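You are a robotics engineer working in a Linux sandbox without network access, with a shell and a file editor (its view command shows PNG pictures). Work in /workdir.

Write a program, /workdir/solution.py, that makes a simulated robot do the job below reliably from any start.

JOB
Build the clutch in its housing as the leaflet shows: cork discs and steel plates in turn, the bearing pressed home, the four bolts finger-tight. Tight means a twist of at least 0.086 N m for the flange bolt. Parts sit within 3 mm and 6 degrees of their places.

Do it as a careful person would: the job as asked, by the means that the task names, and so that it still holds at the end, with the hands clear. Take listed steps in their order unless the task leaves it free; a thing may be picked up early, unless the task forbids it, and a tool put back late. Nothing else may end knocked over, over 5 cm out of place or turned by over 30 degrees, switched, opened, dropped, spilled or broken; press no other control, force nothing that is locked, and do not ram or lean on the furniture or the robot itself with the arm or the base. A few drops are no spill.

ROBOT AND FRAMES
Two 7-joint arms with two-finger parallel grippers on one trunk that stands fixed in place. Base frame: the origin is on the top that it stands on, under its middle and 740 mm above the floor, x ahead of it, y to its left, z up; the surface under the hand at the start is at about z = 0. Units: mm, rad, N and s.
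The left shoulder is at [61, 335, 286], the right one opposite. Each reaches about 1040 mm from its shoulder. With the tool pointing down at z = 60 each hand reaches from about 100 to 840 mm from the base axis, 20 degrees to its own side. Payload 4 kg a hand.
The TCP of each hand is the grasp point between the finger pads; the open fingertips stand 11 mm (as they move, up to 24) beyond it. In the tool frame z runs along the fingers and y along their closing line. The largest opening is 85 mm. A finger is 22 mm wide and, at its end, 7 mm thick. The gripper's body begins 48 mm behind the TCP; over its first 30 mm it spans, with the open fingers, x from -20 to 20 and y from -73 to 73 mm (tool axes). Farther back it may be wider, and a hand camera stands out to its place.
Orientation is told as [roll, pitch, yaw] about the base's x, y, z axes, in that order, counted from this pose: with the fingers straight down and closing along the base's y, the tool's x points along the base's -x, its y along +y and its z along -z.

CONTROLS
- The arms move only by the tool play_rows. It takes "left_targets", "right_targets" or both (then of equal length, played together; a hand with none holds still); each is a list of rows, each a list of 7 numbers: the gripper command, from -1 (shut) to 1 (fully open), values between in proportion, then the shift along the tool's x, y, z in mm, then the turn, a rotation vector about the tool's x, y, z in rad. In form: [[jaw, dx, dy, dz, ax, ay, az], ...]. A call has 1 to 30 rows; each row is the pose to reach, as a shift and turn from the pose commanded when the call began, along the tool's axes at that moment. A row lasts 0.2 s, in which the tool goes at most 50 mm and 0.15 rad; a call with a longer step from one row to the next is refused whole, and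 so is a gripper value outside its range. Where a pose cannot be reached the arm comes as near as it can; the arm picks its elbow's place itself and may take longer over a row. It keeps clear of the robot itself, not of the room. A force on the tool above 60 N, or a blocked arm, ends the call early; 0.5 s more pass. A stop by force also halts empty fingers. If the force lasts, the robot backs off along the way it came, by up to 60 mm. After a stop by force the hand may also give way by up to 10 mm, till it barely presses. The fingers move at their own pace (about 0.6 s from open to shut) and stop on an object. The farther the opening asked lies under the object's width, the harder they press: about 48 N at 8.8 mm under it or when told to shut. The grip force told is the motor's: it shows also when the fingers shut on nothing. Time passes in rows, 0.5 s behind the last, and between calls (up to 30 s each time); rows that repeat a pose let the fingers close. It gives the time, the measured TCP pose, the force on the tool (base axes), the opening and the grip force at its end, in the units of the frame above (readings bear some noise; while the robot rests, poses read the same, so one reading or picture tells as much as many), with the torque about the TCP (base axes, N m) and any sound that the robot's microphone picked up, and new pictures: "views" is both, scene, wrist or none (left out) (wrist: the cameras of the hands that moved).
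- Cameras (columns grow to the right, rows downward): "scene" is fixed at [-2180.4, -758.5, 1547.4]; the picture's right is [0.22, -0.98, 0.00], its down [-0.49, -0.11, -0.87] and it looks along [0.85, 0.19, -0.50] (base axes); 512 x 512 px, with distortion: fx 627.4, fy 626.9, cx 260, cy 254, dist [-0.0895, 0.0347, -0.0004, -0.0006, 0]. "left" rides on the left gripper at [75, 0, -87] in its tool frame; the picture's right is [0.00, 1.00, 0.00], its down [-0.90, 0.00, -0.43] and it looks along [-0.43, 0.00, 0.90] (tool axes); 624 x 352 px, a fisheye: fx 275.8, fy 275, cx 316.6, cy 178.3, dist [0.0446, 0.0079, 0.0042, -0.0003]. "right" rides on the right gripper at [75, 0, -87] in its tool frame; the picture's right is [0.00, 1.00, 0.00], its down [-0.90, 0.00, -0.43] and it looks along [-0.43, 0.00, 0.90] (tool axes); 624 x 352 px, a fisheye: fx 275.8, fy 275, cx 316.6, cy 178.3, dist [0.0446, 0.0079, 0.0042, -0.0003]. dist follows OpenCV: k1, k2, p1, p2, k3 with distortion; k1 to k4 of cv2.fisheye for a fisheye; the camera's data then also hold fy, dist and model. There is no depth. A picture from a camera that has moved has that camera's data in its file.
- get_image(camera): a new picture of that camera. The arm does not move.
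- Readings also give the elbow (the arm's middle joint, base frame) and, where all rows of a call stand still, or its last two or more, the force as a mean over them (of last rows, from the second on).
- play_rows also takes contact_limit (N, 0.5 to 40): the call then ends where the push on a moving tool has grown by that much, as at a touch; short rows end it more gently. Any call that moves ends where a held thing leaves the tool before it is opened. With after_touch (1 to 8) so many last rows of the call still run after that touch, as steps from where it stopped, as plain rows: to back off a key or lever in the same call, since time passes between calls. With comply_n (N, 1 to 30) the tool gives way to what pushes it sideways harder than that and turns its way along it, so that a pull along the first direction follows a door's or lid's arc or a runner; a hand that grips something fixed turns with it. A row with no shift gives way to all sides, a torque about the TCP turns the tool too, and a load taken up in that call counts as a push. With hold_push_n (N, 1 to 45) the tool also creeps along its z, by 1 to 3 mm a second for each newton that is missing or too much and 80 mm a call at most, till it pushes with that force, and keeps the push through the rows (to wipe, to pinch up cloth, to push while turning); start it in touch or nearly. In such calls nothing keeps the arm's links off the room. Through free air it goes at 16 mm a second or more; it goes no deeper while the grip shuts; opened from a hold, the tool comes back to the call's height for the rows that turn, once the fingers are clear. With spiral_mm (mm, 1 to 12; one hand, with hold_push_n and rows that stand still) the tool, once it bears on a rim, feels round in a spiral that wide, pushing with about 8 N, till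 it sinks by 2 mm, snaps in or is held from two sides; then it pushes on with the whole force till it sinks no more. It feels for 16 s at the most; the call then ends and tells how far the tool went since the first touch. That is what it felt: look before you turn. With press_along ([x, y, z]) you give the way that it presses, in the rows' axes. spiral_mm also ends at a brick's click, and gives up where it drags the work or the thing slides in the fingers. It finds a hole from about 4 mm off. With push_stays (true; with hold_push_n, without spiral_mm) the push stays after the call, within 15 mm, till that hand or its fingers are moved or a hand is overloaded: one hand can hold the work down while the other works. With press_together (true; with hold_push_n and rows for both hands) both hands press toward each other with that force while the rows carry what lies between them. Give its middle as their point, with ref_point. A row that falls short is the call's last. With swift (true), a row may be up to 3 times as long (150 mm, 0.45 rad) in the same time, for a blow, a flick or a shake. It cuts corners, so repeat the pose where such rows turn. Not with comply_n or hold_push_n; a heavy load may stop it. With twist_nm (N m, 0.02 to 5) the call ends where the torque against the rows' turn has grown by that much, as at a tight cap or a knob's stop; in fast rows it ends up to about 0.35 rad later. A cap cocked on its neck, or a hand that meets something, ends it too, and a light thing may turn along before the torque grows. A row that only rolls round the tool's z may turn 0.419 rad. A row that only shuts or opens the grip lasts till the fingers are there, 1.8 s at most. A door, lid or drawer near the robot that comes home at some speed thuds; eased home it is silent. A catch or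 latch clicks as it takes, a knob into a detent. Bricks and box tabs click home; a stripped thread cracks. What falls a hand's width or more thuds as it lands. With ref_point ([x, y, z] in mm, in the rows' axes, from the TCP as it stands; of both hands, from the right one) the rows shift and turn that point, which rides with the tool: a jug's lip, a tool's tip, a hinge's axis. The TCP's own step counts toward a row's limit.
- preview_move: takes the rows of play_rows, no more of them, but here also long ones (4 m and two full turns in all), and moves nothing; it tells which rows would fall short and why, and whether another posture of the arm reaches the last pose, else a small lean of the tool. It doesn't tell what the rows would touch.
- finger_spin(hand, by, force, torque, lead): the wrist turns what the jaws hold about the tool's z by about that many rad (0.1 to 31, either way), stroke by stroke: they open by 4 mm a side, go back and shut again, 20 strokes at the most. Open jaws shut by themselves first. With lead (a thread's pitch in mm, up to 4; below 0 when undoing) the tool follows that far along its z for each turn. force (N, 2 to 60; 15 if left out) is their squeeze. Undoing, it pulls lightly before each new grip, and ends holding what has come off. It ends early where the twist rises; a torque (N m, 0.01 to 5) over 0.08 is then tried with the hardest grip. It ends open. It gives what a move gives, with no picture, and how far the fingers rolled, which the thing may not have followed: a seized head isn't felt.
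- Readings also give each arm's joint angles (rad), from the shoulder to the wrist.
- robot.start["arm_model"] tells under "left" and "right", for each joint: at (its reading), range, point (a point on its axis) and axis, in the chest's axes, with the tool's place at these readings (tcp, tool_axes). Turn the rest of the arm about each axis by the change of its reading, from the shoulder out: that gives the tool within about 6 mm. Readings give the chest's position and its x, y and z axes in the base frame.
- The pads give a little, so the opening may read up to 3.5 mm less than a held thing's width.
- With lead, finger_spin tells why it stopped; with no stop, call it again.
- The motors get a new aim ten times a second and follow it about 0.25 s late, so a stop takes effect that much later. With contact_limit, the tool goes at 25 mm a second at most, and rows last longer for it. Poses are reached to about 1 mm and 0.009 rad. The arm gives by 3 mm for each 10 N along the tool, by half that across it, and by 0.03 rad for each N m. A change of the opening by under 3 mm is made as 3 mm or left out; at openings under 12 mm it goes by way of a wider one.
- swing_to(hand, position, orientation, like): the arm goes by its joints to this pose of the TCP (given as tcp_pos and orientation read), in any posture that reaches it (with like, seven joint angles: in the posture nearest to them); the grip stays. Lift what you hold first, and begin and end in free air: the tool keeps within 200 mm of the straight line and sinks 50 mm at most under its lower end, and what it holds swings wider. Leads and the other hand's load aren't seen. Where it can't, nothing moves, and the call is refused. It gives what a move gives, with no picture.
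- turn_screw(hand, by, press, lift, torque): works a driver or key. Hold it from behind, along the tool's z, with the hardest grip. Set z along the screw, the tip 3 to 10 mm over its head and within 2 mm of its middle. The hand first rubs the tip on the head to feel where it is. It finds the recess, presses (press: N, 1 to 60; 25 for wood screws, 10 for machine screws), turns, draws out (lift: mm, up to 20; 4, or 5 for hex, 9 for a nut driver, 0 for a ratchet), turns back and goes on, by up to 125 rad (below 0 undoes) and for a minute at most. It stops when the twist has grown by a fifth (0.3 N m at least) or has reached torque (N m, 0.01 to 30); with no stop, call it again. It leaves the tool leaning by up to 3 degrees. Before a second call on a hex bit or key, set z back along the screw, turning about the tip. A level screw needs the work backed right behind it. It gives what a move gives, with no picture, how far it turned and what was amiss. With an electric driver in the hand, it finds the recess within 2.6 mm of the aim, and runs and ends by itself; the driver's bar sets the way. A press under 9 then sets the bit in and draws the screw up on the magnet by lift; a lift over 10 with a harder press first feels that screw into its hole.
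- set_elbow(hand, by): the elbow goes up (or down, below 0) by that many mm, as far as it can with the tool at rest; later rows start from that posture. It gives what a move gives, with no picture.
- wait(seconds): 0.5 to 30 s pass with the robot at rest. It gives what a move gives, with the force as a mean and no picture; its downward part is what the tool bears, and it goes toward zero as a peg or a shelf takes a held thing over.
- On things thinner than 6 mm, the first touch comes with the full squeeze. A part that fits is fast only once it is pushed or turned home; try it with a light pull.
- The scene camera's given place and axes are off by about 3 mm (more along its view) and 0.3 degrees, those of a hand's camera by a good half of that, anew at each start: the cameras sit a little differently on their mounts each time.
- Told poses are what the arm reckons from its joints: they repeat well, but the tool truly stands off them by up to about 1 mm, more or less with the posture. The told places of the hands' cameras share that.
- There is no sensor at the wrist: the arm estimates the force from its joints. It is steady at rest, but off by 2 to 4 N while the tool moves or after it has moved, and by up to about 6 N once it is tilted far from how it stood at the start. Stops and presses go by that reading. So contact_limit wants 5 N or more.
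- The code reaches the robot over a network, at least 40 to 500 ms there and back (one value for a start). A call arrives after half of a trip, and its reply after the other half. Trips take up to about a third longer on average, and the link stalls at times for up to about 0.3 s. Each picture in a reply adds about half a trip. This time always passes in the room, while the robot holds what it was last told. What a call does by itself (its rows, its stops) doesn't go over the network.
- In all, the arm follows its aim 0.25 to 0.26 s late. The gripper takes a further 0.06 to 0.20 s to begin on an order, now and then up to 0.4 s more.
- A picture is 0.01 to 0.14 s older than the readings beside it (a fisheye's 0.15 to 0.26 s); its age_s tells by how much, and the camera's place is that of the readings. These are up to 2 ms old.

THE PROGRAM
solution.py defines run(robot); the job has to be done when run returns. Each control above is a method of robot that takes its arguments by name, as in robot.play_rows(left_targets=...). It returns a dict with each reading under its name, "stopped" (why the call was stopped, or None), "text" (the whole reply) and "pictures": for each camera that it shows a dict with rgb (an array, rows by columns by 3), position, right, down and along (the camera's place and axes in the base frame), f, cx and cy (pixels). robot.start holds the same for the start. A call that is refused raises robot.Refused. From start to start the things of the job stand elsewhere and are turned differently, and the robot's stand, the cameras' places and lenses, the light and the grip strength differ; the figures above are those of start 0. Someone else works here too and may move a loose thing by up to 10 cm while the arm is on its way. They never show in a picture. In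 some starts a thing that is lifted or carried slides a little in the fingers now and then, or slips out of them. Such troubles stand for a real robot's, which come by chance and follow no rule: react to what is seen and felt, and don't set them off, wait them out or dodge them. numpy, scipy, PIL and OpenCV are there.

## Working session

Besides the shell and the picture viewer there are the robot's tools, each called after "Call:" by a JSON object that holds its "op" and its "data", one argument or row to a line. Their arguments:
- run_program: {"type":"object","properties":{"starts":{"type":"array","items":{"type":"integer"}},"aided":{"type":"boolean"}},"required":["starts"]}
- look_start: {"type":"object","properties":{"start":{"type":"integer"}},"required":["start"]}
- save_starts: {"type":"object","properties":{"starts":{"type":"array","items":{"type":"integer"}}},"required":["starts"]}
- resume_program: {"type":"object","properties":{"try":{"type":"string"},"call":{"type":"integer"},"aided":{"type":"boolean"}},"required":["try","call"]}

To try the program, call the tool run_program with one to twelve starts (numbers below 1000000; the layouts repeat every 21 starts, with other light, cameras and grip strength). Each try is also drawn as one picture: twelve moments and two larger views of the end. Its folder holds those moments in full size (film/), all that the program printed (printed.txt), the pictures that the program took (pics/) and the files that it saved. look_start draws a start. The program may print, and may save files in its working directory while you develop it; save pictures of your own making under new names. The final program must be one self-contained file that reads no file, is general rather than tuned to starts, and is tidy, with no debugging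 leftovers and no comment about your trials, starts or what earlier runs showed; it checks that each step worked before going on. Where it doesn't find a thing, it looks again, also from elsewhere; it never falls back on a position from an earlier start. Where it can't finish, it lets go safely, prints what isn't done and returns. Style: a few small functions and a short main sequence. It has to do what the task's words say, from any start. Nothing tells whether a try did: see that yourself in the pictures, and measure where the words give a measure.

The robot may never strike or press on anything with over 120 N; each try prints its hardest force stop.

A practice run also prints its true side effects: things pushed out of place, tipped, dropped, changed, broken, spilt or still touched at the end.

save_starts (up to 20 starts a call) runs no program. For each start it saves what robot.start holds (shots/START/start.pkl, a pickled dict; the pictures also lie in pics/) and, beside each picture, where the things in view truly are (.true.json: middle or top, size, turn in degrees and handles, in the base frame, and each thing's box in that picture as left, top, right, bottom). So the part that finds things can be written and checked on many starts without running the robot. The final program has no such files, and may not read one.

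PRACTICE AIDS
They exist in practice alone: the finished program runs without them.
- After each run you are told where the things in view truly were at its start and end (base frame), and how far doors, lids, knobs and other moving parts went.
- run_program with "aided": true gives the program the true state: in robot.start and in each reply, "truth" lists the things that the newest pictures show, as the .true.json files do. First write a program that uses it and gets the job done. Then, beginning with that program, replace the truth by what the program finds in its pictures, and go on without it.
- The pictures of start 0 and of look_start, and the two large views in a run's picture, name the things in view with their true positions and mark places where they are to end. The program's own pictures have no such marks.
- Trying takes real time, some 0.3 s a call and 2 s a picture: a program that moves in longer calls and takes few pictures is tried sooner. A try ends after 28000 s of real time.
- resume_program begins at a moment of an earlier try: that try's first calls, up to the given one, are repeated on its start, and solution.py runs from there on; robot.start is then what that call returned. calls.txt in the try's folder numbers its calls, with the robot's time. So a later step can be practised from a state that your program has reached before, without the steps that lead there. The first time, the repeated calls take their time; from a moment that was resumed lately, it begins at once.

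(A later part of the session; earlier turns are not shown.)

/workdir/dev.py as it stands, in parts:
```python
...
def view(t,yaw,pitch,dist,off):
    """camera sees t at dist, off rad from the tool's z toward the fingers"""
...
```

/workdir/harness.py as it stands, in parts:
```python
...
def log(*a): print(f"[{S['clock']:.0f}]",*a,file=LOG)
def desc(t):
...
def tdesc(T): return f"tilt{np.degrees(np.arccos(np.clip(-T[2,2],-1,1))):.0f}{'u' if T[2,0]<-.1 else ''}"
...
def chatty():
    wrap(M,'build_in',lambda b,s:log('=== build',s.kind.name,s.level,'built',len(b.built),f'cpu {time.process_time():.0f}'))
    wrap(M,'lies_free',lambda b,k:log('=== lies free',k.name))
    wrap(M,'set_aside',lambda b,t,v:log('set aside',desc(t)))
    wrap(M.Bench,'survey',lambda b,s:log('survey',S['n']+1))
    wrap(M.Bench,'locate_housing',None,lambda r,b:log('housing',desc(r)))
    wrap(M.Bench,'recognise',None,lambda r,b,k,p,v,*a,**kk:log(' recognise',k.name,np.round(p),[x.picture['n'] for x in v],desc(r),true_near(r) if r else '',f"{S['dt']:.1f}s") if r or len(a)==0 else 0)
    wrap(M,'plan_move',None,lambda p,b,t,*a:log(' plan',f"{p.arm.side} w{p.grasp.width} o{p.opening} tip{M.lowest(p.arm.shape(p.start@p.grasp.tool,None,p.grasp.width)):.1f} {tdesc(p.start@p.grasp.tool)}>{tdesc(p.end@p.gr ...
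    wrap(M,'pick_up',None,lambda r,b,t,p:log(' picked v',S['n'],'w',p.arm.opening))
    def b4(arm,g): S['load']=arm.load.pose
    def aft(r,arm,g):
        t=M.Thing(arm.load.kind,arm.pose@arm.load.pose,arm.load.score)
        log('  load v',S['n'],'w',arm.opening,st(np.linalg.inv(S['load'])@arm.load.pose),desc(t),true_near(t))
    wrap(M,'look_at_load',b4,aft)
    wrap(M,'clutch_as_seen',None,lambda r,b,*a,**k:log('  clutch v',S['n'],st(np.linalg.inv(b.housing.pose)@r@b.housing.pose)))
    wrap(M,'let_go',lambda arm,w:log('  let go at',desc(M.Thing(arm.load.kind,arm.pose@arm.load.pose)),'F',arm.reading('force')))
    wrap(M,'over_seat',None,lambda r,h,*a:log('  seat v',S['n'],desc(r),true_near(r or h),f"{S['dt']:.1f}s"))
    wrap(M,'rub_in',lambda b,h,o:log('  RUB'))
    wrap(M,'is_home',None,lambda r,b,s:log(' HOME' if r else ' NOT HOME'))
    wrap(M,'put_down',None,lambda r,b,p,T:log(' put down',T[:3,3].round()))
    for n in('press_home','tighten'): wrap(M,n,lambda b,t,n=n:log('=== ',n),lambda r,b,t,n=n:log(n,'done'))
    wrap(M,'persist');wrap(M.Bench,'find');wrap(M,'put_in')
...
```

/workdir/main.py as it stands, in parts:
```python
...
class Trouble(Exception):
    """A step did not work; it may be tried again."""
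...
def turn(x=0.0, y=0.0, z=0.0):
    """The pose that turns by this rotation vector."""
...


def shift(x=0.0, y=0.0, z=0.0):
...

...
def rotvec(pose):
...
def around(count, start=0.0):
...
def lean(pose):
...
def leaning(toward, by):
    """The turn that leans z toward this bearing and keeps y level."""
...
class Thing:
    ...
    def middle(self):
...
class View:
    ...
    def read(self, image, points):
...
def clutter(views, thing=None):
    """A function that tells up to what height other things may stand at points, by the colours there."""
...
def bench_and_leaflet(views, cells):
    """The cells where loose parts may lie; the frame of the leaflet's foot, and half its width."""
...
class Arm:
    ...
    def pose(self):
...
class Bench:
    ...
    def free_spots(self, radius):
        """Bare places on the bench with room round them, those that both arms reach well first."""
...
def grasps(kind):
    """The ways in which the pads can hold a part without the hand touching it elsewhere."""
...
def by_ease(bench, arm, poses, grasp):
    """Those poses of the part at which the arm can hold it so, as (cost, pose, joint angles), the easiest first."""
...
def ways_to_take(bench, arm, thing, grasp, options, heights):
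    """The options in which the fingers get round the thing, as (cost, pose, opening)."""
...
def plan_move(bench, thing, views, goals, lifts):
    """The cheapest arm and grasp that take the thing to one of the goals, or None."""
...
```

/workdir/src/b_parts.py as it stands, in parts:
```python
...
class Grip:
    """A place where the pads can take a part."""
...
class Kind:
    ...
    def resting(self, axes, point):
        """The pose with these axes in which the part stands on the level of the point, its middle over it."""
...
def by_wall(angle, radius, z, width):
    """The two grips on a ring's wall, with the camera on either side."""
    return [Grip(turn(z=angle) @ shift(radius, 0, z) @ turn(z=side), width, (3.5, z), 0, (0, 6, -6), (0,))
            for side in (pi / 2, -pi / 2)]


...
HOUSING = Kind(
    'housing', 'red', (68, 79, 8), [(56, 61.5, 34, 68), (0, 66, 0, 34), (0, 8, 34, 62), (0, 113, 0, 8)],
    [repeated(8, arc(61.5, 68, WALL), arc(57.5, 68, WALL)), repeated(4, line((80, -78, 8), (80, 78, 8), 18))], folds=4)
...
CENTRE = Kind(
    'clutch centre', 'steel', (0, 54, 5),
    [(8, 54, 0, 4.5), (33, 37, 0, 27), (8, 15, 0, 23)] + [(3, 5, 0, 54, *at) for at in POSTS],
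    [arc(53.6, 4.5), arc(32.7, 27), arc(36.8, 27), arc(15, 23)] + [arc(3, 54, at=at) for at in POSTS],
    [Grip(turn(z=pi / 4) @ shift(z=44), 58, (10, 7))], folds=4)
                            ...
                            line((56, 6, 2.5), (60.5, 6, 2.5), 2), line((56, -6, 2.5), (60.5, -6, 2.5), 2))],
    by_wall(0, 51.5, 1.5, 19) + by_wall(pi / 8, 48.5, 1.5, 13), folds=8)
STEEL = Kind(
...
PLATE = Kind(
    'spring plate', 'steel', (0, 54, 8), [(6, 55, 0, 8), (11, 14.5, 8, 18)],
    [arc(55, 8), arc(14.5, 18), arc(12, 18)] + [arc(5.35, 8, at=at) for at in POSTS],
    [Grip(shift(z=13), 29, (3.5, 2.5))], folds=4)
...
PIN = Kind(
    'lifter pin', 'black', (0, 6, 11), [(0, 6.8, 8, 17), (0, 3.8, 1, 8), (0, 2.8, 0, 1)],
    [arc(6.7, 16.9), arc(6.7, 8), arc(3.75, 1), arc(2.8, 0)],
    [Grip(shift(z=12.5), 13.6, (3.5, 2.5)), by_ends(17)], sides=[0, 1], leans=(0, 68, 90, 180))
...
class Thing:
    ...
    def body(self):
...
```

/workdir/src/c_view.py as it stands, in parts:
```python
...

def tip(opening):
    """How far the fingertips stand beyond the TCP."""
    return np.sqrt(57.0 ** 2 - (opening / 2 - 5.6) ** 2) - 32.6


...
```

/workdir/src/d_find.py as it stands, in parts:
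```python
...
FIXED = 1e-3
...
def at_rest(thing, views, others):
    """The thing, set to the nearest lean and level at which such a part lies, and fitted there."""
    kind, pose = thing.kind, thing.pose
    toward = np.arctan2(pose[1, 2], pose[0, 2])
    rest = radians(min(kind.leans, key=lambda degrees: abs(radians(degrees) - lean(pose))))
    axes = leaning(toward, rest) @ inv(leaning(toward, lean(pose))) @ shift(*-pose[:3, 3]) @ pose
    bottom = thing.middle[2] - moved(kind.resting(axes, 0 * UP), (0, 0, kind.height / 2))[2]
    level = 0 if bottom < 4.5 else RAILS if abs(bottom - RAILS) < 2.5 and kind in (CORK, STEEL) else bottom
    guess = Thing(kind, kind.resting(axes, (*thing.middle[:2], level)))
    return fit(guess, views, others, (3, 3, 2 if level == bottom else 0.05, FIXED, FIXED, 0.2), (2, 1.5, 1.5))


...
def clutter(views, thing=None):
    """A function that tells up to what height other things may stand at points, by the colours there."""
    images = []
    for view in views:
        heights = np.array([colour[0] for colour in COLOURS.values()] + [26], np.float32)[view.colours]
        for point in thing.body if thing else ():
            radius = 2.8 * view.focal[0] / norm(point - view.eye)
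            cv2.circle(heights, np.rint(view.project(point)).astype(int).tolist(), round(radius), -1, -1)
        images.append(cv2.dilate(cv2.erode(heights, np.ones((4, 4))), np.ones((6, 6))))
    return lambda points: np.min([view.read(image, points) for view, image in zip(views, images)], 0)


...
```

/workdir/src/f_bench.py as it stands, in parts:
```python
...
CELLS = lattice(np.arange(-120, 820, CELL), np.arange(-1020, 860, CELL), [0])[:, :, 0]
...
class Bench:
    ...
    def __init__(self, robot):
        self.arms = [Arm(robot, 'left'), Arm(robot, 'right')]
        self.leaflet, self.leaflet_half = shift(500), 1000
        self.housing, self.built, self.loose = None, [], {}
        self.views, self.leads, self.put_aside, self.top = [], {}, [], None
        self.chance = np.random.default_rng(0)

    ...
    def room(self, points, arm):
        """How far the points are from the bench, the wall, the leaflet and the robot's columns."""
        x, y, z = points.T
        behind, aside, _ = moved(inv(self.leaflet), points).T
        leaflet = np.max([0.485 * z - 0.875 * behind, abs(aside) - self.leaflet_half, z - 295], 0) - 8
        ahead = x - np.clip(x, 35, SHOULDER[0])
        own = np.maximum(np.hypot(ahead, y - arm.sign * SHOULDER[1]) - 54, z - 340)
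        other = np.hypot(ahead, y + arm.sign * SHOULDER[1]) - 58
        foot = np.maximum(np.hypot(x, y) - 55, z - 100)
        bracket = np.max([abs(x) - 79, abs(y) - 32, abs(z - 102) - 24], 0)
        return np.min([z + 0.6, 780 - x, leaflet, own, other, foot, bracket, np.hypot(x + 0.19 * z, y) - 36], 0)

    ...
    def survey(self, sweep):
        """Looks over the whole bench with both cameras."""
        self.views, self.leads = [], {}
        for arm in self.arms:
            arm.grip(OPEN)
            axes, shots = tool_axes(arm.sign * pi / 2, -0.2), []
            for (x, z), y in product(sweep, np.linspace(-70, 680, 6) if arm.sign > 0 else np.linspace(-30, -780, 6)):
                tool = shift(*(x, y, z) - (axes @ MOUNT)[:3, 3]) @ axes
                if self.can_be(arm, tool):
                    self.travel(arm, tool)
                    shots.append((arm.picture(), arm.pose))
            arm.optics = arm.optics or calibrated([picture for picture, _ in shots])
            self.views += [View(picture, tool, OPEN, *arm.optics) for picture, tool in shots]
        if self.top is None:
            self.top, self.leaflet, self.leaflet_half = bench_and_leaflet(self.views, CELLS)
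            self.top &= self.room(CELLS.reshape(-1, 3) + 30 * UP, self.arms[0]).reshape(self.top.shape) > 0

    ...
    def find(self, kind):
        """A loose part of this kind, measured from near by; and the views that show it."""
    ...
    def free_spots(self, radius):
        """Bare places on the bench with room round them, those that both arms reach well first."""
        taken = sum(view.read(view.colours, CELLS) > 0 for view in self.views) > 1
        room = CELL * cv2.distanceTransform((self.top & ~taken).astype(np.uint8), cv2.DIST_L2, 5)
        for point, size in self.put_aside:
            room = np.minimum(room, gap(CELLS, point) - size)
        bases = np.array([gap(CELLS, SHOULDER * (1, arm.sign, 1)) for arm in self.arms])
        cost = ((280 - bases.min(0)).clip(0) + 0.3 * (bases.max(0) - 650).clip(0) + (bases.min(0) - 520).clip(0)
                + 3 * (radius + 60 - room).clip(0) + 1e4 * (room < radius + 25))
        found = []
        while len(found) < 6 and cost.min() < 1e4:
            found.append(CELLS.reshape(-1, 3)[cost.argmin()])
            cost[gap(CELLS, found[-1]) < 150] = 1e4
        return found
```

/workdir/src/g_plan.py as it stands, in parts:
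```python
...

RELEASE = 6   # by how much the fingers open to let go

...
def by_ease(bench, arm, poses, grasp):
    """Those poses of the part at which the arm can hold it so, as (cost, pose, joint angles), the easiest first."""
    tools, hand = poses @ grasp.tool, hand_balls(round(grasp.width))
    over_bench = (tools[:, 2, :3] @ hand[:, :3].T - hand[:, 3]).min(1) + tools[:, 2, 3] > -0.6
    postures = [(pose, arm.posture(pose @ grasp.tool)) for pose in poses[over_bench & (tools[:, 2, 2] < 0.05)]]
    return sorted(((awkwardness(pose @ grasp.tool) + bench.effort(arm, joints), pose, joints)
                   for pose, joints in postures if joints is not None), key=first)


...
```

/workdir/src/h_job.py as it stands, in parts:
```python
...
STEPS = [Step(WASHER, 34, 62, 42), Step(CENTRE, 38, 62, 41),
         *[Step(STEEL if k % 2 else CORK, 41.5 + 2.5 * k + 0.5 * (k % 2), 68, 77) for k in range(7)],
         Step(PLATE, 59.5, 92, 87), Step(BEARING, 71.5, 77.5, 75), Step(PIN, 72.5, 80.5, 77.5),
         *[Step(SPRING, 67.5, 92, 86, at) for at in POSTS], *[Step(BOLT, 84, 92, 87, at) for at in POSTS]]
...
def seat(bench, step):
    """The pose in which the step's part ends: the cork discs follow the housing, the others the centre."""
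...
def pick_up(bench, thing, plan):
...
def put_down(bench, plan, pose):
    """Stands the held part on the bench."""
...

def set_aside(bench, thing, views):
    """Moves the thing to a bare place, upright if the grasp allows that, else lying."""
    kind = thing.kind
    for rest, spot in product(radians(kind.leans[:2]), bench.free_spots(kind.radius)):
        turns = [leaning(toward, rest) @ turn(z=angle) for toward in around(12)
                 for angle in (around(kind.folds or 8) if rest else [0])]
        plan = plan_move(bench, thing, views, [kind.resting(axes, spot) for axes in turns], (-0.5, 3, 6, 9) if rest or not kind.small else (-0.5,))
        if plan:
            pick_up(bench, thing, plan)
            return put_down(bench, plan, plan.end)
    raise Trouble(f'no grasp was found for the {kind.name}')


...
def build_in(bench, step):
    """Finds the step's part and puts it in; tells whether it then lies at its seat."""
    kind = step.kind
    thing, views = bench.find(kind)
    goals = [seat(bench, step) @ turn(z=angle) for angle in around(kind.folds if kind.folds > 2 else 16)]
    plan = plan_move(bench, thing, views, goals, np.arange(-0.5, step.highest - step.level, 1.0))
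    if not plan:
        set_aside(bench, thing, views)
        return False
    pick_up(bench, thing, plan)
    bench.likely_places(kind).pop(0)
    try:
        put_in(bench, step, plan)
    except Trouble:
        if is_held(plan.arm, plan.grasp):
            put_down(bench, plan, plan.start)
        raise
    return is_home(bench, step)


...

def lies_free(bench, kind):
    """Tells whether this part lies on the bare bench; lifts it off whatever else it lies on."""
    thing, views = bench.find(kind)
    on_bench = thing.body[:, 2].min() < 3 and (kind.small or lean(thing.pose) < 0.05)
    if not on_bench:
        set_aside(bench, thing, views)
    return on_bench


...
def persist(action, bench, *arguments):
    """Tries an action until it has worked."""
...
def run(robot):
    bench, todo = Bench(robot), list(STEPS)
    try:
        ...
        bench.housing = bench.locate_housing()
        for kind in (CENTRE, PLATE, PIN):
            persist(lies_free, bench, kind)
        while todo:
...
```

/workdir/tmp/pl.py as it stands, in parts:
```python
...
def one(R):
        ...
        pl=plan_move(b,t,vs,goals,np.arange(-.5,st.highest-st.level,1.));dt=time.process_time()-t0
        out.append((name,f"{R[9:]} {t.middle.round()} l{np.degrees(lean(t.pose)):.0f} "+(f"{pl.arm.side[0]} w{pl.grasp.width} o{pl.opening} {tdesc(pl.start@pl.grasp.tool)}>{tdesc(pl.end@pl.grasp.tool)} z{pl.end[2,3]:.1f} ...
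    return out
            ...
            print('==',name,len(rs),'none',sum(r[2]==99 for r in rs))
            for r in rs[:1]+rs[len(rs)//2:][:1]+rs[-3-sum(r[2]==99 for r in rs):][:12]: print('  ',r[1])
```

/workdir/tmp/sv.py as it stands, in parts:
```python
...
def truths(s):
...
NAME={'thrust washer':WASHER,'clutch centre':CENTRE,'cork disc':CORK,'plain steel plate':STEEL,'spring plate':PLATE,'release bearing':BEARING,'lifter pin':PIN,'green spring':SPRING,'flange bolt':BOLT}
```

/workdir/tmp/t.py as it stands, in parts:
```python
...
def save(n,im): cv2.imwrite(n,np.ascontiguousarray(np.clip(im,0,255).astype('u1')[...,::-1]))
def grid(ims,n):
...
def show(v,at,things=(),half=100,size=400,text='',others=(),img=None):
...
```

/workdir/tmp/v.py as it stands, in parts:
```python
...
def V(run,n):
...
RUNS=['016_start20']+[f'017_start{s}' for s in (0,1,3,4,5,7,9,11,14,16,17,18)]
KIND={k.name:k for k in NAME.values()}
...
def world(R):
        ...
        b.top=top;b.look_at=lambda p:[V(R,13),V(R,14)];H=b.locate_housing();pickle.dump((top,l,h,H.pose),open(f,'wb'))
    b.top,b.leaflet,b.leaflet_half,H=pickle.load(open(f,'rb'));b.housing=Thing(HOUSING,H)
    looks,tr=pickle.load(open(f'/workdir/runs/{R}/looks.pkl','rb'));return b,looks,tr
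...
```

View /workdir/tmp/o.png

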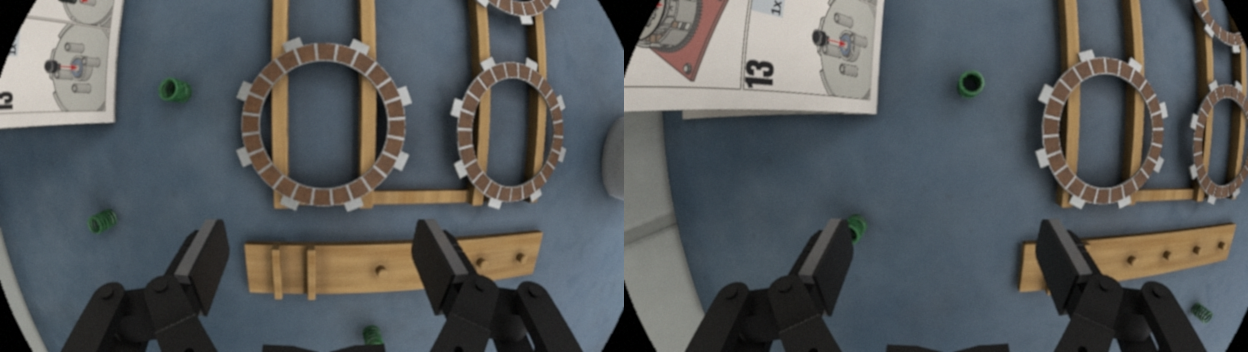

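```bash
cd /workdir && python3 - <<'E'
import re
def sub(f,a,b,n=1):
    s=open(f).read();assert s.count(a)>=1,(f,a);open(f,'w').write(s.replace(a,b))
sub('src/b_parts.py',"by_wall(0, 51.5, 1.5, 19) + by_wall(pi / 8, 48.5, 1.5, 13), folds=8)","by_wall(0, 51.5, 1.5, 19) + by_wall(0.34, 48.7, 1.5, 13) + by_wall(-0.34, 48.7, 1.5, 13), folds=8)")
sub('src/g_plan.py',"RELEASE = 6 ","RELEASE = 4.5 ")
sub('src/g_plan.py',"tools[:, 2, 3] > -0.6","tools[:, 2, 3] > -1")
sub('src/f_bench.py',"np.min([z + 0.6, 780","np.min([z + 1, 780")
sub('src/d_find.py',"2 if level == bottom else 0.05,","2 if level == bottom else FIXED,")
E
cat > tmp/sub.py <<'E'
def sub(f,a,b):
    f='/workdir/src/'+f if '/' not in f else f
    s=open(f).read();assert s.count(a)==1,(f,a,s.count(a));open(f,'w').write(s.replace(a,b))
E
sh build.sh; cd tmp; python3 d1.py | awk '$0 ~ /^left 13/' | head -8; time python3 pl.py
```

```text
left 13 0.0 [45.9 16.2 22.4] 4 7 2 3 [np.float64(71.0), np.float64(71.0)]
left 13 0.2 [45.9 16.2 24.4] 4 7 6 3 [np.float64(69.0), np.float64(69.0)]
left 13 0.0 [46.6 14.2 22.3] 5 7 2 3 [np.float64(72.0), np.float64(72.0)]
left 13 0.2 [46.7 14.  24.3] 5 7 2 3 [np.float64(70.0), np.float64(70.0)]
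left 13 0.0 [45.2 18.3 22.3] 4 7 0 0 []
left 13 0.2 [45.1 18.5 24.3] 4 7 0 0 []
left 13 0.0 [45.9 16.2 22.4] 4 8 2 4 [np.float64(71.0), np.float64(71.0)]
left 13 0.2 [45.9 16.2 24.4] 4 8 6 4 [np.float64(69.0), np.float64(69.0)]
{'thrust washer': 240, 'clutch centre': 120, 'cork disc': 36, 'steel plate': 12, 'spring plate': 38, 'bearing': 240, 'lifter pin': 480, 'spring': 480, 'flange bolt': 668}
== thrust washer 13 none 0
   20 [465. 252.  17.] l0 l w40 o52 tilt0>tilt0 z37.0 c0.8 0.8s
   0 [368. 175.  18.] l0 l w40 o52 tilt0>tilt0 z36.6 c0.9 0.8s
   9 [399. 150.  17.] l0 l w40 o52 tilt0>tilt0 z36.4 c1.0 0.7s
   4 [419. 525.  16.] l0 l w40 o52 tilt0>tilt0 z36.7 c1.1 0.6s
   5 [391. 541.  17.] l0 l w40 o52 tilt0>tilt0 z36.7 c1.1 0.6s
== clutch centre 13 none 0
   11 [434. -95.  27.] l0 l w58 o70 tilt0>tilt0 z37.9 c0.5 0.9s
   4 [453.  90.  27.] l0 l w58 o70 tilt0>tilt0 z37.7 c0.7 0.8s
   9 [ 427. -314.   27.] l0 l w58 o70 tilt30>tilt30 z37.4 c1.2 0.8s
   7 [ 439. -311.   26.] l0 l w58 o70 tilt15>tilt15 z37.8 c1.3 0.9s
   14 [ 467. -310.   27.] l0 l w58 o70 tilt15>tilt15 z37.8 c1.4 0.8s
== cork disc 13 none 0
   0 [196. -85.  14.] l0 l w13 o25 tilt0>tilt0 z71.1 c1.7 1.3s
   11 [246.  65.  14.] l0 l w13 o25 tilt0>tilt0 z69.4 c1.7 1.3s
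   5 [246. 265.  13.] l0 r w13 o25 tilt0>tilt0 z69.2 c1.8 1.2s
   18 [197.  14.  14.] l0 l w19 o31 tilt0>tilt0 z69.2 c1.8 0.9s
   4 [246. 265.  13.] l0 r w13 o25 tilt0>tilt0 z71.2 c1.8 1.2s
== steel plate 36 none 6
   3 [ 236. -169.   13.] l0 l w18 o30 tilt0>tilt0 z71.6 c1.3 1.3s
   3 [ 235. -319.   13.] l0 l w18 o30 tilt0>tilt0 z71.6 c1.7 1.1s
   20 [ 246. -514.   13.] l0 r w18 o30 tilt6u>tilt6u z73.5 c2.8 0.5s
   16 [ 264. -415.   13.] l0 r w18 o30 tilt6u>tilt6u z70.2 c2.9 0.3s
   14 [ 246. -465.   13.] l0 r w18 o30 tilt6u>tilt6u z73.3 c2.9 0.4s
   20 [ 396. -365.   12.] l0 NONE 0.9s
   0 [ 207. -561.   13.] l0 NONE 0.2s
   0 [ 356. -410.   13.] l0 NONE 0.2s
   7 [ 245. -465.   13.] l0 NONE 0.2s
   11 [ 259. -413.   13.] l0 NONE 0.5s
   18 [ 196. -465.   13.] l0 NONE 0.2s
== spring plate 13 none 0
   4 [397. -88.  22.] l0 r w29 o41 tilt0>tilt0 z59.2 c0.8 0.5s
   11 [ 346. -311.   20.] l12 l w29 o41 tilt12u>tilt0 z59.4 c1.4 0.5s
   0 [  93. -512.    9.] l0 l w29 o41 tilt45>tilt45 z72.1 c3.1 0.6s
   9 [ 277. -482.   22.] l0 r w29 o41 tilt15u>tilt15u z76.9 c3.2 0.5s
   14 [ 169. -500.   17.] l9 r w29 o41 tilt15u>tilt15u z79.3 c3.4 0.7s
== bearing 13 none 5
   17 [ 527. -110.    4.] l0 l w22 o34 tilt0>tilt0 z74.0 c1.0 1.0s
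   20 [ 497. -587.    4.] l0 r w22 o34 tilt0>tilt0 z74.5 c1.7 0.8s
   16 [ 465. -587.    4.] l0 r w22 o34 tilt0>tilt0 z74.2 c1.5 0.8s
   20 [ 497. -587.    4.] l0 r w22 o34 tilt0>tilt0 z74.5 c1.7 0.8s
   11 [ 357. -603.    4.] l0 r w22 o34 tilt0>tilt0 z74.4 c1.7 1.0s
   0 [ 432. -705.    5.] l0 NONE 1.4s
   7 [  72. -687.    4.] l0 NONE 1.1s
   9 [ 490. -588.    4.] l0 NONE 1.1s
   14 [ 268. -826.    4.] l0 NONE 1.5s
   18 [  92. -410.    5.] l0 NONE 1.2s
== lifter pin 13 none 3
   17 [ 526. -209.    8.] l0 r w13.6 o25.6 tilt0>tilt0 z72.0 c0.9 1.4s
   20 [ 170. -713.    8.] l0 r w13.6 o25.6 tilt0>tilt0 z72.5 c1.6 0.9s
   4 [ 292. -422.    8.] l0 l w13.6 o25.6 tilt30>tilt30 z75.2 c2.0 1.0s
   14 [ 479. -413.    8.] l0 l w13.6 o25.6 tilt30>tilt30 z76.3 c2.0 1.3s
   9 [ 312. -753.    8.] l0 r w13.6 o25.6 tilt30>tilt30 z74.9 c3.1 2.3s
   0 [ 200. -561.    5.] l30 NONE 1.2s
   1 [ 252. -182.    6.] l68 NONE 0.8s
   7 [ 391. -373.    8.] l180 NONE 0.3s
== spring 51 none 0
   16 [627. 204.  12.] l0 l w16.8 o28.8 tilt0>tilt0 z67.2 c0.6 0.9s
   18 [  7. 124.  12.] l0 r w16.8 o28.8 tilt0>tilt0 z69.2 c1.3 1.3s
   11 [112. 415.  12.] l0 l w16.8 o28.8 tilt45>tilt45 z69.4 c2.9 2.6s
   4 [ 82. 426.  12.] l0 l w16.8 o28.8 tilt45>tilt45 z69.2 c3.1 1.5s
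   11 [504. 356.   8.] l90 l w16.8 o28.8 tilt15u>tilt75 z84.4 c3.3 3.2s
== flange bolt 52 none 11
   1 [ 509. -134.   10.] l106 r w12 o24 tilt16u>tilt90 z83.8 c2.7 0.7s
   9 [ 388. -793.   10.] l106 r w12 o24 tilt16u>tilt90 z83.4 c3.4 0.4s
   7 [  98. -410.   10.] l106 r w12 o24 tilt61>tilt45u z83.8 c4.1 0.5s
   16 [  71. -425.   10.] l106 r w12 o24 tilt61>tilt45u z83.7 c4.2 0.3s
   0 [ 246. -725.   10.] l106 r w19 o26 tilt31u>tilt75 z86.7 c5.7 2.2s
   0 [ 582. -527.   10.] l106 NONE 0.8s
   5 [ 205. -425.   10.] l106 NONE 0.3s
   5 [ 135. -270.   10.] l106 NONE 0.7s
   5 [129. -44.  10.] l106 NONE 1.3s
   9 [  82. -410.    8.] l108 NONE 0.2s
   16 [ 313. -620.   10.] l106 NONE 0.7s
   16 [  44. -596.   10.] l106 NONE 0.6s
   17 [ 107. -249.   10.] l106 NONE 1.0s
   17 [   2. -218.   10.] l106 NONE 0.9s
real	1m55.289s
user	3m34.193s
sys	0m2.878s
```

```bash
cd /workdir && ./lg '019_start*' 0 9000 '! (left|right) [a-z].*(block|force on the tool went|above|60)' 8; python3 - <<'E'
import pickle
s=pickle.load(open('/workdir/shots/0/start.pkl','rb'))
print([j['range'] for j in s['arm_model']['left']['joints']] if 'joints' in s['arm_model']['left'] else s['arm_model']['left'])
E
```

```text
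## 019_start0
[1593] ! left stopped in row 2 (left hand): the arm was blocked (hand on something outside) [] p [675.4 44.5 101.6] F [-8.2 3. 6.6] w 84.8
[2353] ! left stopped in row 2 (left hand): the arm was blocked (hand on something outside) [] p [677.4 132.1 100.5] F [-0.5 0. 3.3] w 85.1
[2544] ! left stopped in row 3 (left hand): the arm was blocked [] p [675.3 32.3 116.4] F [-3.2 2.7 3.6] w 85.1
[6638] ! left stopped in row 2 (left hand): the force on the tool passed its limit at 60 N (the readings are from after the stop) [] p [229.4 -250.3 120. ] F [0.5 2.6 6.1] w 18.7
[6783] ! left stopped in row 2 (left hand): the arm was blocked (hand on something outside) [] p [231.3 -252.5 119.2] F [1.2 0.5 8.3] w 22.9
## 019_start5
[6211] ! left stopped (left hand): the arm was blocked (hand on something outside) [] p [247.4 180.6 103.6] F [3.5 0.9 5.1] w 85.8
{'at': [0.13963, 0.39898, -0.55606, 1.47777, 0.21328, 1.3247, 2.4288], 'range': [[-3.05433, 3.05433], [-2.19911, 2.19911], [-3.05433, 3.05433], [0.03491, 2.53073], [-3.05433, 3.05433], [-2.04204, 2.04204], [-3.05433, 3.05433]], 'point': [[60.0, 330.0, -128.3], [60.7, 335.3, 0.0], [142.6, 330.3, 193.9], [219.7, 314.0, 389.1], [368.9, 176.9, 339.8], [446.6, 109.6, 314.0], [446.6, 109.5, 146.6]], 'axis': [[0.0, 0.0, -1.0], [0.1391, 0.9903, 0.0], [0.3847, -0.054, 0.9215], [0.5998, 0.7735, -0.205], [0.7344, -0.6338, -0.2429], [0.6535, 0.757, 0.0004], [0.0009, -0.0003, -1.0]], 'slides': [False, False, False, False, False, False, False], 'tcp': [446.7, 109.4, 4.5], 'tool_axes': [[-1.0, -0.0007, -0.0009], [-0.0007, 1.0, -0.0003], [0.0009, -0.0003, -1.0]]}
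```

```bash
cd /workdir/tmp && cat > lay.py <<'E'
from v import *
for s in range(21):
    T=truths(s) if os.path.exists(f'/workdir/shots/{s}') else []
    H=[t for t in T if 'hous' in t['name'] or 'basket' in t['name']]
    print(s,len(T),[ (t['name'],t['centre']) for t in H][:1], sorted({t['name'] for t in T}-set(NAME))[:6] if s<2 else '')
for R in RUNS:
    b,looks,tr=world(R);print(R,b.housing.middle[:2].round(),'leaflet',b.leaflet[:2,3].round(),round(np.degrees(rotvec(b.leaflet)[2])),round(b.leaflet_half),[tuple(int(x) for x in p[:2]) for p in b.free_spots(10)][:4],[tuple(int(x) for x in p[:2]) for p in b.free_spots(55)][:3])
E
python3 lay.py | tail -15
```

```text
19 16 [] 
20 0 [] 
016_start20 [ 276. -199.] leaflet [ 562. -260.] 0 206 [(116, 48), (530, 126), (450, 346), (504, -92)] [(484, 390), (596, 156), (38, -636)]
017_start0 [ 226. -250.] leaflet [ 512. -258.] 0 208 [(474, 16), (482, 166), (362, 272), (448, -162)] [(520, 110), (394, 316), (534, 260)]
017_start1 [276.   1.] leaflet [556.  94.] 0 208 [(114, 54), (492, 80), (504, -288), (-12, -124)] [(264, -570), (554, -456), (466, 562)]
017_start3 [276.  -0.] leaflet [574.   6.] 0 210 [(114, -54), (506, 92), (512, -112), (576, -282)] [(208, 568), (358, 568), (590, -324)]
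017_start4 [276. 101.] leaflet [550. 188.] 0 208 [(114, -54), (530, -118), (506, -280), (122, 96)] [(404, -472), (60, 610), (616, -148)]
017_start5 [275. 101.] leaflet [588. 107.] 0 209 [(114, 54), (506, -138), (514, 200), (324, -428)] [(322, -474), (474, -464), (526, -168)]
017_start7 [ 275. -301.] leaflet [ 544. -308.] 0 204 [(114, 54), (318, 218), (468, 216), (498, -60)] [(332, 264), (482, 258), (620, 198)]
017_start9 [ 275. -300.] leaflet [ 538. -251.] 0 207 [(114, -54), (326, 240), (512, 174), (458, 314)] [(336, 284), (544, 228), (60, -610)]
017_start11 [276. -99.] leaflet [554. -98.] 0 206 [(114, -54), (528, 178), (118, 96), (320, 438)] [(574, 244), (338, 482), (488, 480)]
017_start14 [ 276. -300.] leaflet [ 558. -315.] 0 209 [(114, 54), (332, 258), (532, 112), (506, -58)] [(380, 266), (562, 202), (34, -614)]
017_start16 [ 276. -100.] leaflet [ 536. -217.] 0 207 [(114, -54), (512, 136), (118, 96), (354, 420)] [(544, 138), (380, 466), (536, 434)]
017_start17 [276.  -0.] leaflet [580.  16.] 0 208 [(114, -54), (512, 104), (124, 96), (536, -288)] [(580, -324), (576, 406), (206, -570)]
017_start18 [ 226. -150.] leaflet [ 524. -140.] 0 210 [(476, 126), (458, -52), (540, 262), (82, 92)] [(562, 194), (576, 344), (474, 454)]
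```

```bash
cd /workdir && ./lg '019_start0' 1540 1640 '' 10; cd tmp; cat > d2.py <<'E'
from v import *
R='019_start0'
import sys
fs=sorted(glob.glob(f'/workdir/runs/{R}/v*.pkl'))
o=[]
for f in fs:
    d=pickle.load(open(f,'rb'))
    if d['tool'][0,3]>600 and abs(d['tool'][1,3]-44)<140: o.append(int(f[-7:-4]));print(o[-1],d['tool'][:3,3],d['tool'][:3,2],d['tool'][:3,0],d['joints'])
    if len(o)>3: break
save('o.png',grid([V(R,n).rgb for n in o[:4]],2))
E
python3 d2.py
```

```text
[1560] recognise steel plate [210. -322. 6.] [249, 250, 251] None 6.9s
[1581] recognise steel plate [702. 414. 6.] [252, 253, 254] None 3.7s
[1593] ! left stopped in row 2 (left hand): the arm was blocked (hand on something outside) [] p [675.4 44.5 101.6] F [-8.2 3. 6.6] w 84.8
[1593] TROUBLE in find the left arm was stopped: stopped in row 2 (left hand): the arm was blocked (hand on something outside)
[1593] PRINT Trying again: the left arm was stopped: stopped in row 2 (left hand): the arm was blocked (hand on something outside)
[1595] TROUBLE in persist too many tries failed
[1595] GAVE UP too many tries failed
[1595] === build cork 51.5 built 4 cpu 218
[1608] recognise cork [348. 64. 15.] [256, 257, 258] cork [346.5 64.7 13.5] lean 0.0 yaw 21.2 s0.77 TRUE [346.0, 65.0, 14.0] yaw -24.0 tilt 0 3.9s
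[1608] plan left w13 o25 tilt30>tilt30 end[226. -249.6 75.1] c2.3 1.4s
...
295 [609.4  73.8  93.4] [ 0.23  0.1  -0.97] [0.9  0.37 0.25] [ 0.53  0.81 -0.02  1.39  0.3   0.82 -1.12]
389 [645.6 112.   93.7] [ 0.25 -0.   -0.97] [0.97 0.   0.25] [ 0.32  0.81 -0.15  1.4   0.3   0.73 -0.62]
```

View /workdir/tmp/o.png

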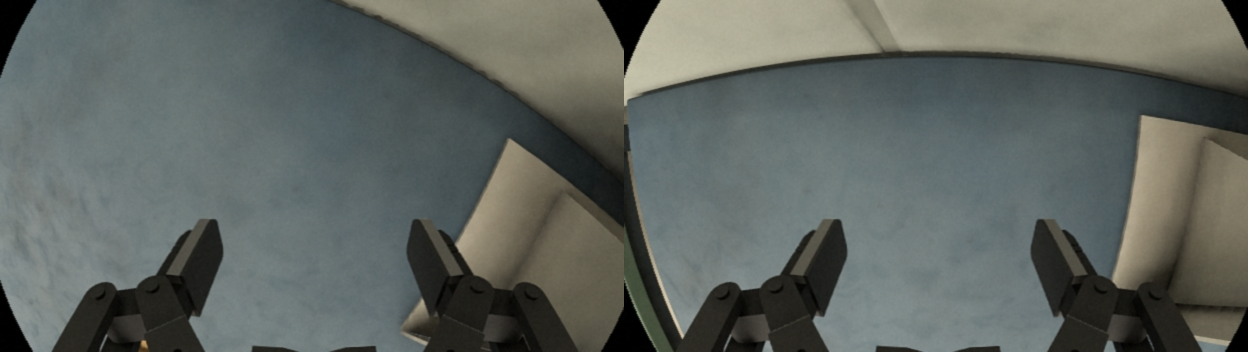

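```bash
cd /workdir/tmp && cat > lay2.py <<'E'
from v import *
for R in RUNS:
    b,looks,tr=world(R);c=CELLS[b.top];print(R,b.housing.middle[:2].round(),c.min(0)[:2],c.max(0)[:2], 'parts x',min(t['centre'][0] for t in tr if t['name'] in NAME),max(t['centre'][0] for t in tr if t['name'] in NAME),'y',min(t['centre'][1] for t in tr if t['name'] in NAME),max(t['centre'][1] for t in tr if t['name'] in NAME))
    if R in RUNS[1:3]:
        top,_,_=bench_and_leaflet(b.views,CELLS);c=CELLS[top];print('   raw',c.min(0),c.max(0))
print({t['name'] for t in tr})
E
python3 lay2.py
```

```text
016_start20 [ 276. -199.] [ -80. -888.] [778. 504.] parts x 24.0 588.0 y -728.0 338.0
017_start0 [ 226. -250.] [-110. -938.] [736. 448.] parts x -10.0 581.0 y -764.0 243.0
   raw [-110. -938.    0.] [736. 448.   0.]
017_start1 [276.   1.] [ -80. -694.] [778. 690.] parts x 137.0 585.0 y -513.0 513.0
   raw [ -80. -694.    0.] [784. 690.   0.]
017_start3 [276.  -0.] [ -80. -694.] [778. 690.] parts x 117.0 581.0 y -520.0 457.0
017_start4 [276. 101.] [ -78. -600.] [778. 790.] parts x 13.0 577.0 y -422.0 626.0
017_start5 [275. 101.] [ -80. -600.] [778. 790.] parts x 126.0 535.0 y -425.0 656.0
017_start7 [ 275. -301.] [ -80. -986.] [778. 400.] parts x 73.0 564.0 y -843.0 218.0
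017_start9 [ 275. -300.] [ -78. -986.] [778. 398.] parts x 62.0 535.0 y -846.0 229.0
017_start11 [276. -99.] [ -78. -788.] [778. 594.] parts x -1.0 566.0 y -603.0 416.0
017_start14 [ 276. -300.] [ -80. -992.] [778. 402.] parts x 31.0 619.0 y -827.0 208.0
017_start16 [ 276. -100.] [ -80. -788.] [778. 598.] parts x 71.0 627.0 y -620.0 381.0
017_start17 [276.  -0.] [ -80. -694.] [778. 688.] parts x 4.0 601.0 y -532.0 527.0
017_start18 [ 226. -150.] [-110. -842.] [736. 550.] parts x 7.0 496.0 y -704.0 413.0
{'lifter pin', 'clutch centre', 'cork disc', 'release bearing', 'disc rest', 'bolt board', 'spring plate', 'leaflet', 'plate rest', 'peg board', 'green spring', 'plain steel plate', 'flange bolt', 'thrust washer'}
```

```bash
cd /workdir/tmp && python3 - <<'E'
from sub import sub
sub('b_parts.py','''    """The two grips on a ring's wall, with the camera on either side."""
    return [Grip(turn(z=angle) @ shift(radius, 0, z) @ turn(z=side), width, (3.5, z), 0, (0, 6, -6), (0,))
            for side in (pi / 2, -pi / 2)]''','''    """Grips on a ring's wall, with the camera on either side; both corners of a pad reach past the ring."""
    return [Grip(turn(z=angle) @ shift(radius, 0, z) @ turn(z=side), width,
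                 z + 11 * abs(np.tan(radians(pitch))) + np.array([2, 0]), 0.03 * abs(pitch), (pitch,), (0,))
            for side, pitch in product((pi / 2, -pi / 2), range(-18, 19, 6))]''')
sub('f_bench.py',"self.leaflet, self.leaflet_half = shift(500), 1000","self.wall, self.leaflet, self.leaflet_half = 700, shift(500), 1000")
sub('f_bench.py',"780 - x","self.wall - x")
sub('f_bench.py',"            self.top &= ","            self.wall = CELLS[self.top][:, 0].max() - 10\n            self.top &= ")
sub('f_bench.py',"(280 - bases.min(0)).clip(0) + 0.3 * (bases.max(0) - 650).clip(0) + (bases.min(0) - 520).clip(0)","(300 - bases.min(0)).clip(0) + (bases.max(0) - 640).clip(0)")
sub('c_view.py',"def tip(opening):","def tip(opening):")
sub('d_find.py',"    return lambda points: np.min([view.read(image, points) for view, image in zip(views, images)], 0)",
"    return lambda points: np.min([view.read(image, points) for view, image in zip(views, images)] or [-1], 0)")
sub('h_job.py','''def set_aside(bench, thing, views):
    """Moves the thing to a bare place, upright if the grasp allows that, else lying."""
    kind = thing.kind
    for rest, spot in product(radians(kind.leans[:2]), bench.free_spots(kind.radius)):
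        turns = [leaning(toward, rest) @ turn(z=angle) for toward in around(12)
                 for angle in (around(kind.folds or 8) if rest else [0])]
        plan = plan_move(bench, thing, views, [kind.resting(axes, spot) for axes in turns], (-0.5, 3, 6, 9) if rest or not kind.small else (-0.5,))
        if plan:
            pick_up(bench, thing, plan)
            return put_down(bench, plan, plan.end)
    raise Trouble(f'no grasp was found for the {kind.name}')
''','''def plan_step(bench, step, thing, views):
    """The plan that takes the thing straight to the step's seat, or None."""
    folds = step.kind.folds if step.kind.folds > 2 else 16
    goals = [seat(bench, step) @ turn(z=angle) for angle in around(folds)]
    return plan_move(bench, thing, views, goals, np.arange(-0.5, step.highest - step.level, 1.0))


def plans_aside(bench, thing, views):
    """Plans that take the thing to a bare place: upright if the grasp allows that, else lying."""
    kind = thing.kind
    for rest, spot in product(radians(kind.leans[:2]), bench.free_spots(kind.radius)):
        turns = [leaning(toward, rest) @ turn(z=angle) for toward in around(12)
                 for angle in (around(kind.folds or 8) if rest else [0])]
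        lifts = (-0.5,) if kind.sides and not rest else (-0.5, 1, 3, 6, 9)
        plan = plan_move(bench, thing, views, [kind.resting(axes, spot) for axes in turns], lifts)
        if plan:
            yield plan, Thing(kind, kind.resting(shift(*-plan.end[:3, 3]) @ plan.end, spot))


def set_aside(bench, step, thing, views):
    """Moves the thing to a bare place, if possible to one from which a hand can take it to its seat."""
    best = None
    for plan, landed in plans_aside(bench, thing, views):
        onward = plan_step(bench, step, landed, [])
        best = plan if onward or not best else best
        if onward:
            break
    if not best:
        raise Trouble(f'no grasp was found for the {thing.kind.name}')
    pick_up(bench, thing, best)
    put_down(bench, best, best.end)
''')
sub('h_job.py','''    goals = [seat(bench, step) @ turn(z=angle) for angle in around(kind.folds if kind.folds > 2 else 16)]
    plan = plan_move(bench, thing, views, goals, np.arange(-0.5, step.highest - step.level, 1.0))
    if not plan:
        set_aside(bench, thing, views)''','''    plan = plan_step(bench, step, thing, views)
    if not plan:
        set_aside(bench, step, thing, views)''')
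sub('h_job.py','''def lies_free(bench, kind):
    """Tells whether this part lies on the bare bench; lifts it off whatever else it lies on."""
    thing, views = bench.find(kind)
    on_bench = thing.body[:, 2].min() < 3 and (kind.small or lean(thing.pose) < 0.05)
    if not on_bench:
        set_aside(bench, thing, views)''','''def lies_free(bench, step):
    """Tells whether the step's part lies on the bare bench; lifts it off whatever else it lies on."""
    thing, views = bench.find(step.kind)
    on_bench = thing.body[:, 2].min() < 3 and (step.kind.small or lean(thing.pose) < 0.05)
    if not on_bench:
        set_aside(bench, step, thing, views)''')
sub('h_job.py','''        for kind in (CENTRE, PLATE, PIN):
            persist(lies_free, bench, kind)''','''        for step in STEPS:
            if step.kind in (CENTRE, PLATE, PIN):
                persist(lies_free, bench, step)''')
sub('/workdir/harness.py',"lambda b,k:log('=== lies free',k.name)","lambda b,k:log('=== lies free',k.kind.name)")
sub('/workdir/harness.py',"lambda b,t,v:log('set aside'","lambda b,s,t,v:log('set aside'")
sub('/workdir/tmp/v.py',"b.housing=Thing(HOUSING,H)","b.housing=Thing(HOUSING,H);b.wall=CELLS[b.top][:,0].max()-5")
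sub('/workdir/tmp/pl.py',"""        out.append((name,f"{R[9:]}""","""        ch=''
        if not pl:
            u,w=t,vs
            for hop in range(3):
                best=None
                for p2,landed in plans_aside(b,u,w):
                    on=plan_step(b,st,landed,[])
                    if on or not best: best=p2,landed,on
                    if on: break
                if not best: ch+=' STUCK';break
                p2,u,on=best;w=[];ch+=f" | {p2.arm.side[0]} w{p2.grasp.width} {tdesc(p2.start@p2.grasp.tool)}>{tdesc(p2.end@p2.grasp.tool)} {u.middle.round()} l{np.degrees(lean(u.pose)):.0f}"
                if on: ch+=f' OK c{on.cost:.1f}';break
            dt=time.process_time()-t0
        out.append((name,f"{R[9:]}""")
sub('/workdir/tmp/pl.py',"else 'NONE')","else 'NONE'+ch)")
sub('/workdir/tmp/pl.py',"rs[:1]+rs[len(rs)//2:][:1]+rs[-3-sum(r[2]==99 for r in rs):][:12]","rs[-1-sum(r[2]==99 for r in rs):][:13]")
E
cd ..; sh build.sh; cd tmp; time python3 pl.py 'steel plate,bearing,pin,bolt'
```

```text
{'thrust washer': 240, 'clutch centre': 120, 'cork disc': 84, 'steel plate': 28, 'spring plate': 38, 'bearing': 240, 'lifter pin': 480, 'spring': 480, 'flange bolt': 668}
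== steel plate 36 none 2
   0 [ 205. -411.   13.] l0 r w18 o30 tilt18u>tilt18u z76.1 c4.4 0.9s
   20 [ 396. -365.   12.] l0 NONE STUCK 5.0s
   7 [ 245. -465.   13.] l0 NONE STUCK 2.8s
== bearing 13 none 5
   11 [ 357. -603.    4.] l0 r w22 o34 tilt0>tilt0 z74.4 c1.7 1.0s
   0 [ 432. -705.    5.] l0 NONE | r w22 tilt0>tilt0 [474.  14.   4.] l0 OK c0.8 4.4s
   7 [  72. -687.    4.] l0 NONE | r w22 tilt0>tilt0 [520. -38.   4.] l0 OK c1.1 9.8s
   9 [ 490. -588.    4.] l0 NONE | r w22 tilt0>tilt0 [626.  34.   4.] l0 OK c1.6 11.1s
   14 [ 268. -826.    4.] l0 NONE | r w22 tilt0>tilt0 [598. -26.   4.] l0 OK c1.1 10.6s
   18 [  92. -410.    5.] l0 NONE | r w22 tilt60>tilt60 [478. 128.   4.] l0 OK c0.9 4.3s
== lifter pin 13 none 3
   9 [ 312. -753.    8.] l0 r w13.6 o25.6 tilt30>tilt30 z74.9 c3.1 3.2s
   0 [ 200. -561.    5.] l30 NONE | r w13.6 tilt15u>tilt45u [454. -10.   8.] l0 OK c0.6 3.6s
   1 [ 252. -182.    6.] l68 NONE STUCK 9.9s
   7 [ 391. -373.    8.] l180 NONE STUCK 3.9s
== flange bolt 52 none 11
   0 [ 246. -725.   10.] l106 r w19 o26 tilt31u>tilt75 z86.7 c5.7 2.1s
   0 [ 582. -527.   10.] l106 NONE | r w12 tilt14u>tilt14u [472.  12.  10.] l106 OK c3.6 3.5s
   5 [ 205. -425.   10.] l106 NONE | r w12 tilt29>tilt29 [ 516. -118.   10.] l106 OK c3.0 3.4s
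   5 [ 135. -270.   10.] l106 NONE | l w12 tilt44>tilt44 [ 516. -118.   10.] l106 OK c3.3 3.4s
   5 [129. -44.  10.] l106 NONE | l w12 tilt14u>tilt14u [ 516. -118.   10.] l106 OK c3.3 3.7s
   9 [  82. -410.    8.] l108 NONE STUCK 2.8s
   16 [ 313. -620.   10.] l106 NONE | r w12 tilt1>tilt1 [528. 104.  10.] l106 OK c2.9 5.0s
   16 [  44. -596.   10.] l106 NONE | r w12 tilt29>tilt29 [528. 104.  10.] l106 OK c3.3 4.7s
   17 [ 107. -249.   10.] l106 NONE | l w12 tilt44>tilt44 [512. 104.  10.] l106 OK c2.8 6.7s
   17 [   2. -218.   10.] l106 NONE | r w12 tilt29u>tilt29u [512. 104.  10.] l106 OK c3.9 5.3s
   18 [ 215. -636.   10.] l106 NONE | r w12 tilt1>tilt1 [474. 124.  10.] l106 OK c3.6 3.6s
   18 [  93. -237.   10.] l106 NONE | l w12 tilt14u>tilt14u [474. 124.  10.] l106 OK c3.0 3.2s
real	1m57.714s
user	3m27.889s
sys	0m5.223s
```

```bash
cd /workdir/tmp && cat > stuck.py <<'E'
from v import *
ev=pickle.load(open('ev.pkl','rb'))
cases=[('016_start20','steel plate',(396,-365)),('017_start7','steel plate',(245,-465)),('017_start1','lifter pin',(252,-182)),('017_start7','lifter pin',(391,-373)),('017_start9','flange bolt',(82,-410)),('017_start5','flange bolt',(205,-425))]
ims=[]
for R,name,at in cases:
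    k=KIND[name];r=[r for r in ev if r[0]==name and r[1]==R and r[3] and gap(Thing(k,r[3][0]).middle,at)<12][0]
    t=Thing(k,r[3][0]);vs=[V(R,n) for n in r[2]];b,_,_=world(R);print(R,desc(t),r[4] and (r[4]['centre'],r[4]['tilt']))
    ims+=[show(v,t.middle,[t],half=120 if not k.small else 70,size=300) for v in vs[:2]]
    turns=np.array([t.pose@turn(z=a) for a in around(k.folds or 16)]);h=clutter(vs,t);n=[0,0,0]
    for g in grasps(k):
        for arm in b.arms:
            s=by_ease(b,arm,turns,g);n[0]+=len(s)
            n[1]+=len(list(islice(ways_to_take(b,arm,t,g,s,lambda p:-1),2)));n[2]+=len(list(islice(ways_to_take(b,arm,t,g,s,h),2)))
    print('   reach/clear/clutter',n)
save('o.png',grid(ims,4))
E
python3 stuck.py
```

```text
016_start20 steel plate [ 395.7 -365.5   11.6] lean 0.0 yaw 12.5 s0.00 ([396.0, -365.0, 13.0], 0)
   reach/clear/clutter [364, 104, 0]
017_start7 steel plate [ 244.6 -465.3   13. ] lean 0.0 yaw 6.8 s0.00 ([246.0, -465.0, 13.0], 0)
   reach/clear/clutter [131, 60, 0]
017_start1 lifter pin [ 251.9 -182.5    6.4] lean 68.0 yaw 104.0 s0.00 ([252.0, -182.0, 7.0], 67)
   reach/clear/clutter [138, 100, 0]
017_start7 lifter pin [ 390.6 -372.9    8.5] lean 180.0 yaw -106.1 s0.00 ([391.0, -374.0, 9.0], 180)
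   reach/clear/clutter [371, 70, 65]
017_start9 flange bolt [  81.7 -409.5    7.8] lean 107.7 yaw -175.6 s0.00 None
   reach/clear/clutter [16, 0, 0]
017_start5 flange bolt [ 204.9 -425.4   10.2] lean 106.4 yaw 9.0 s0.00 ([205.0, -425.0, 10.0], 107)
   reach/clear/clutter [68, 78, 70]
```

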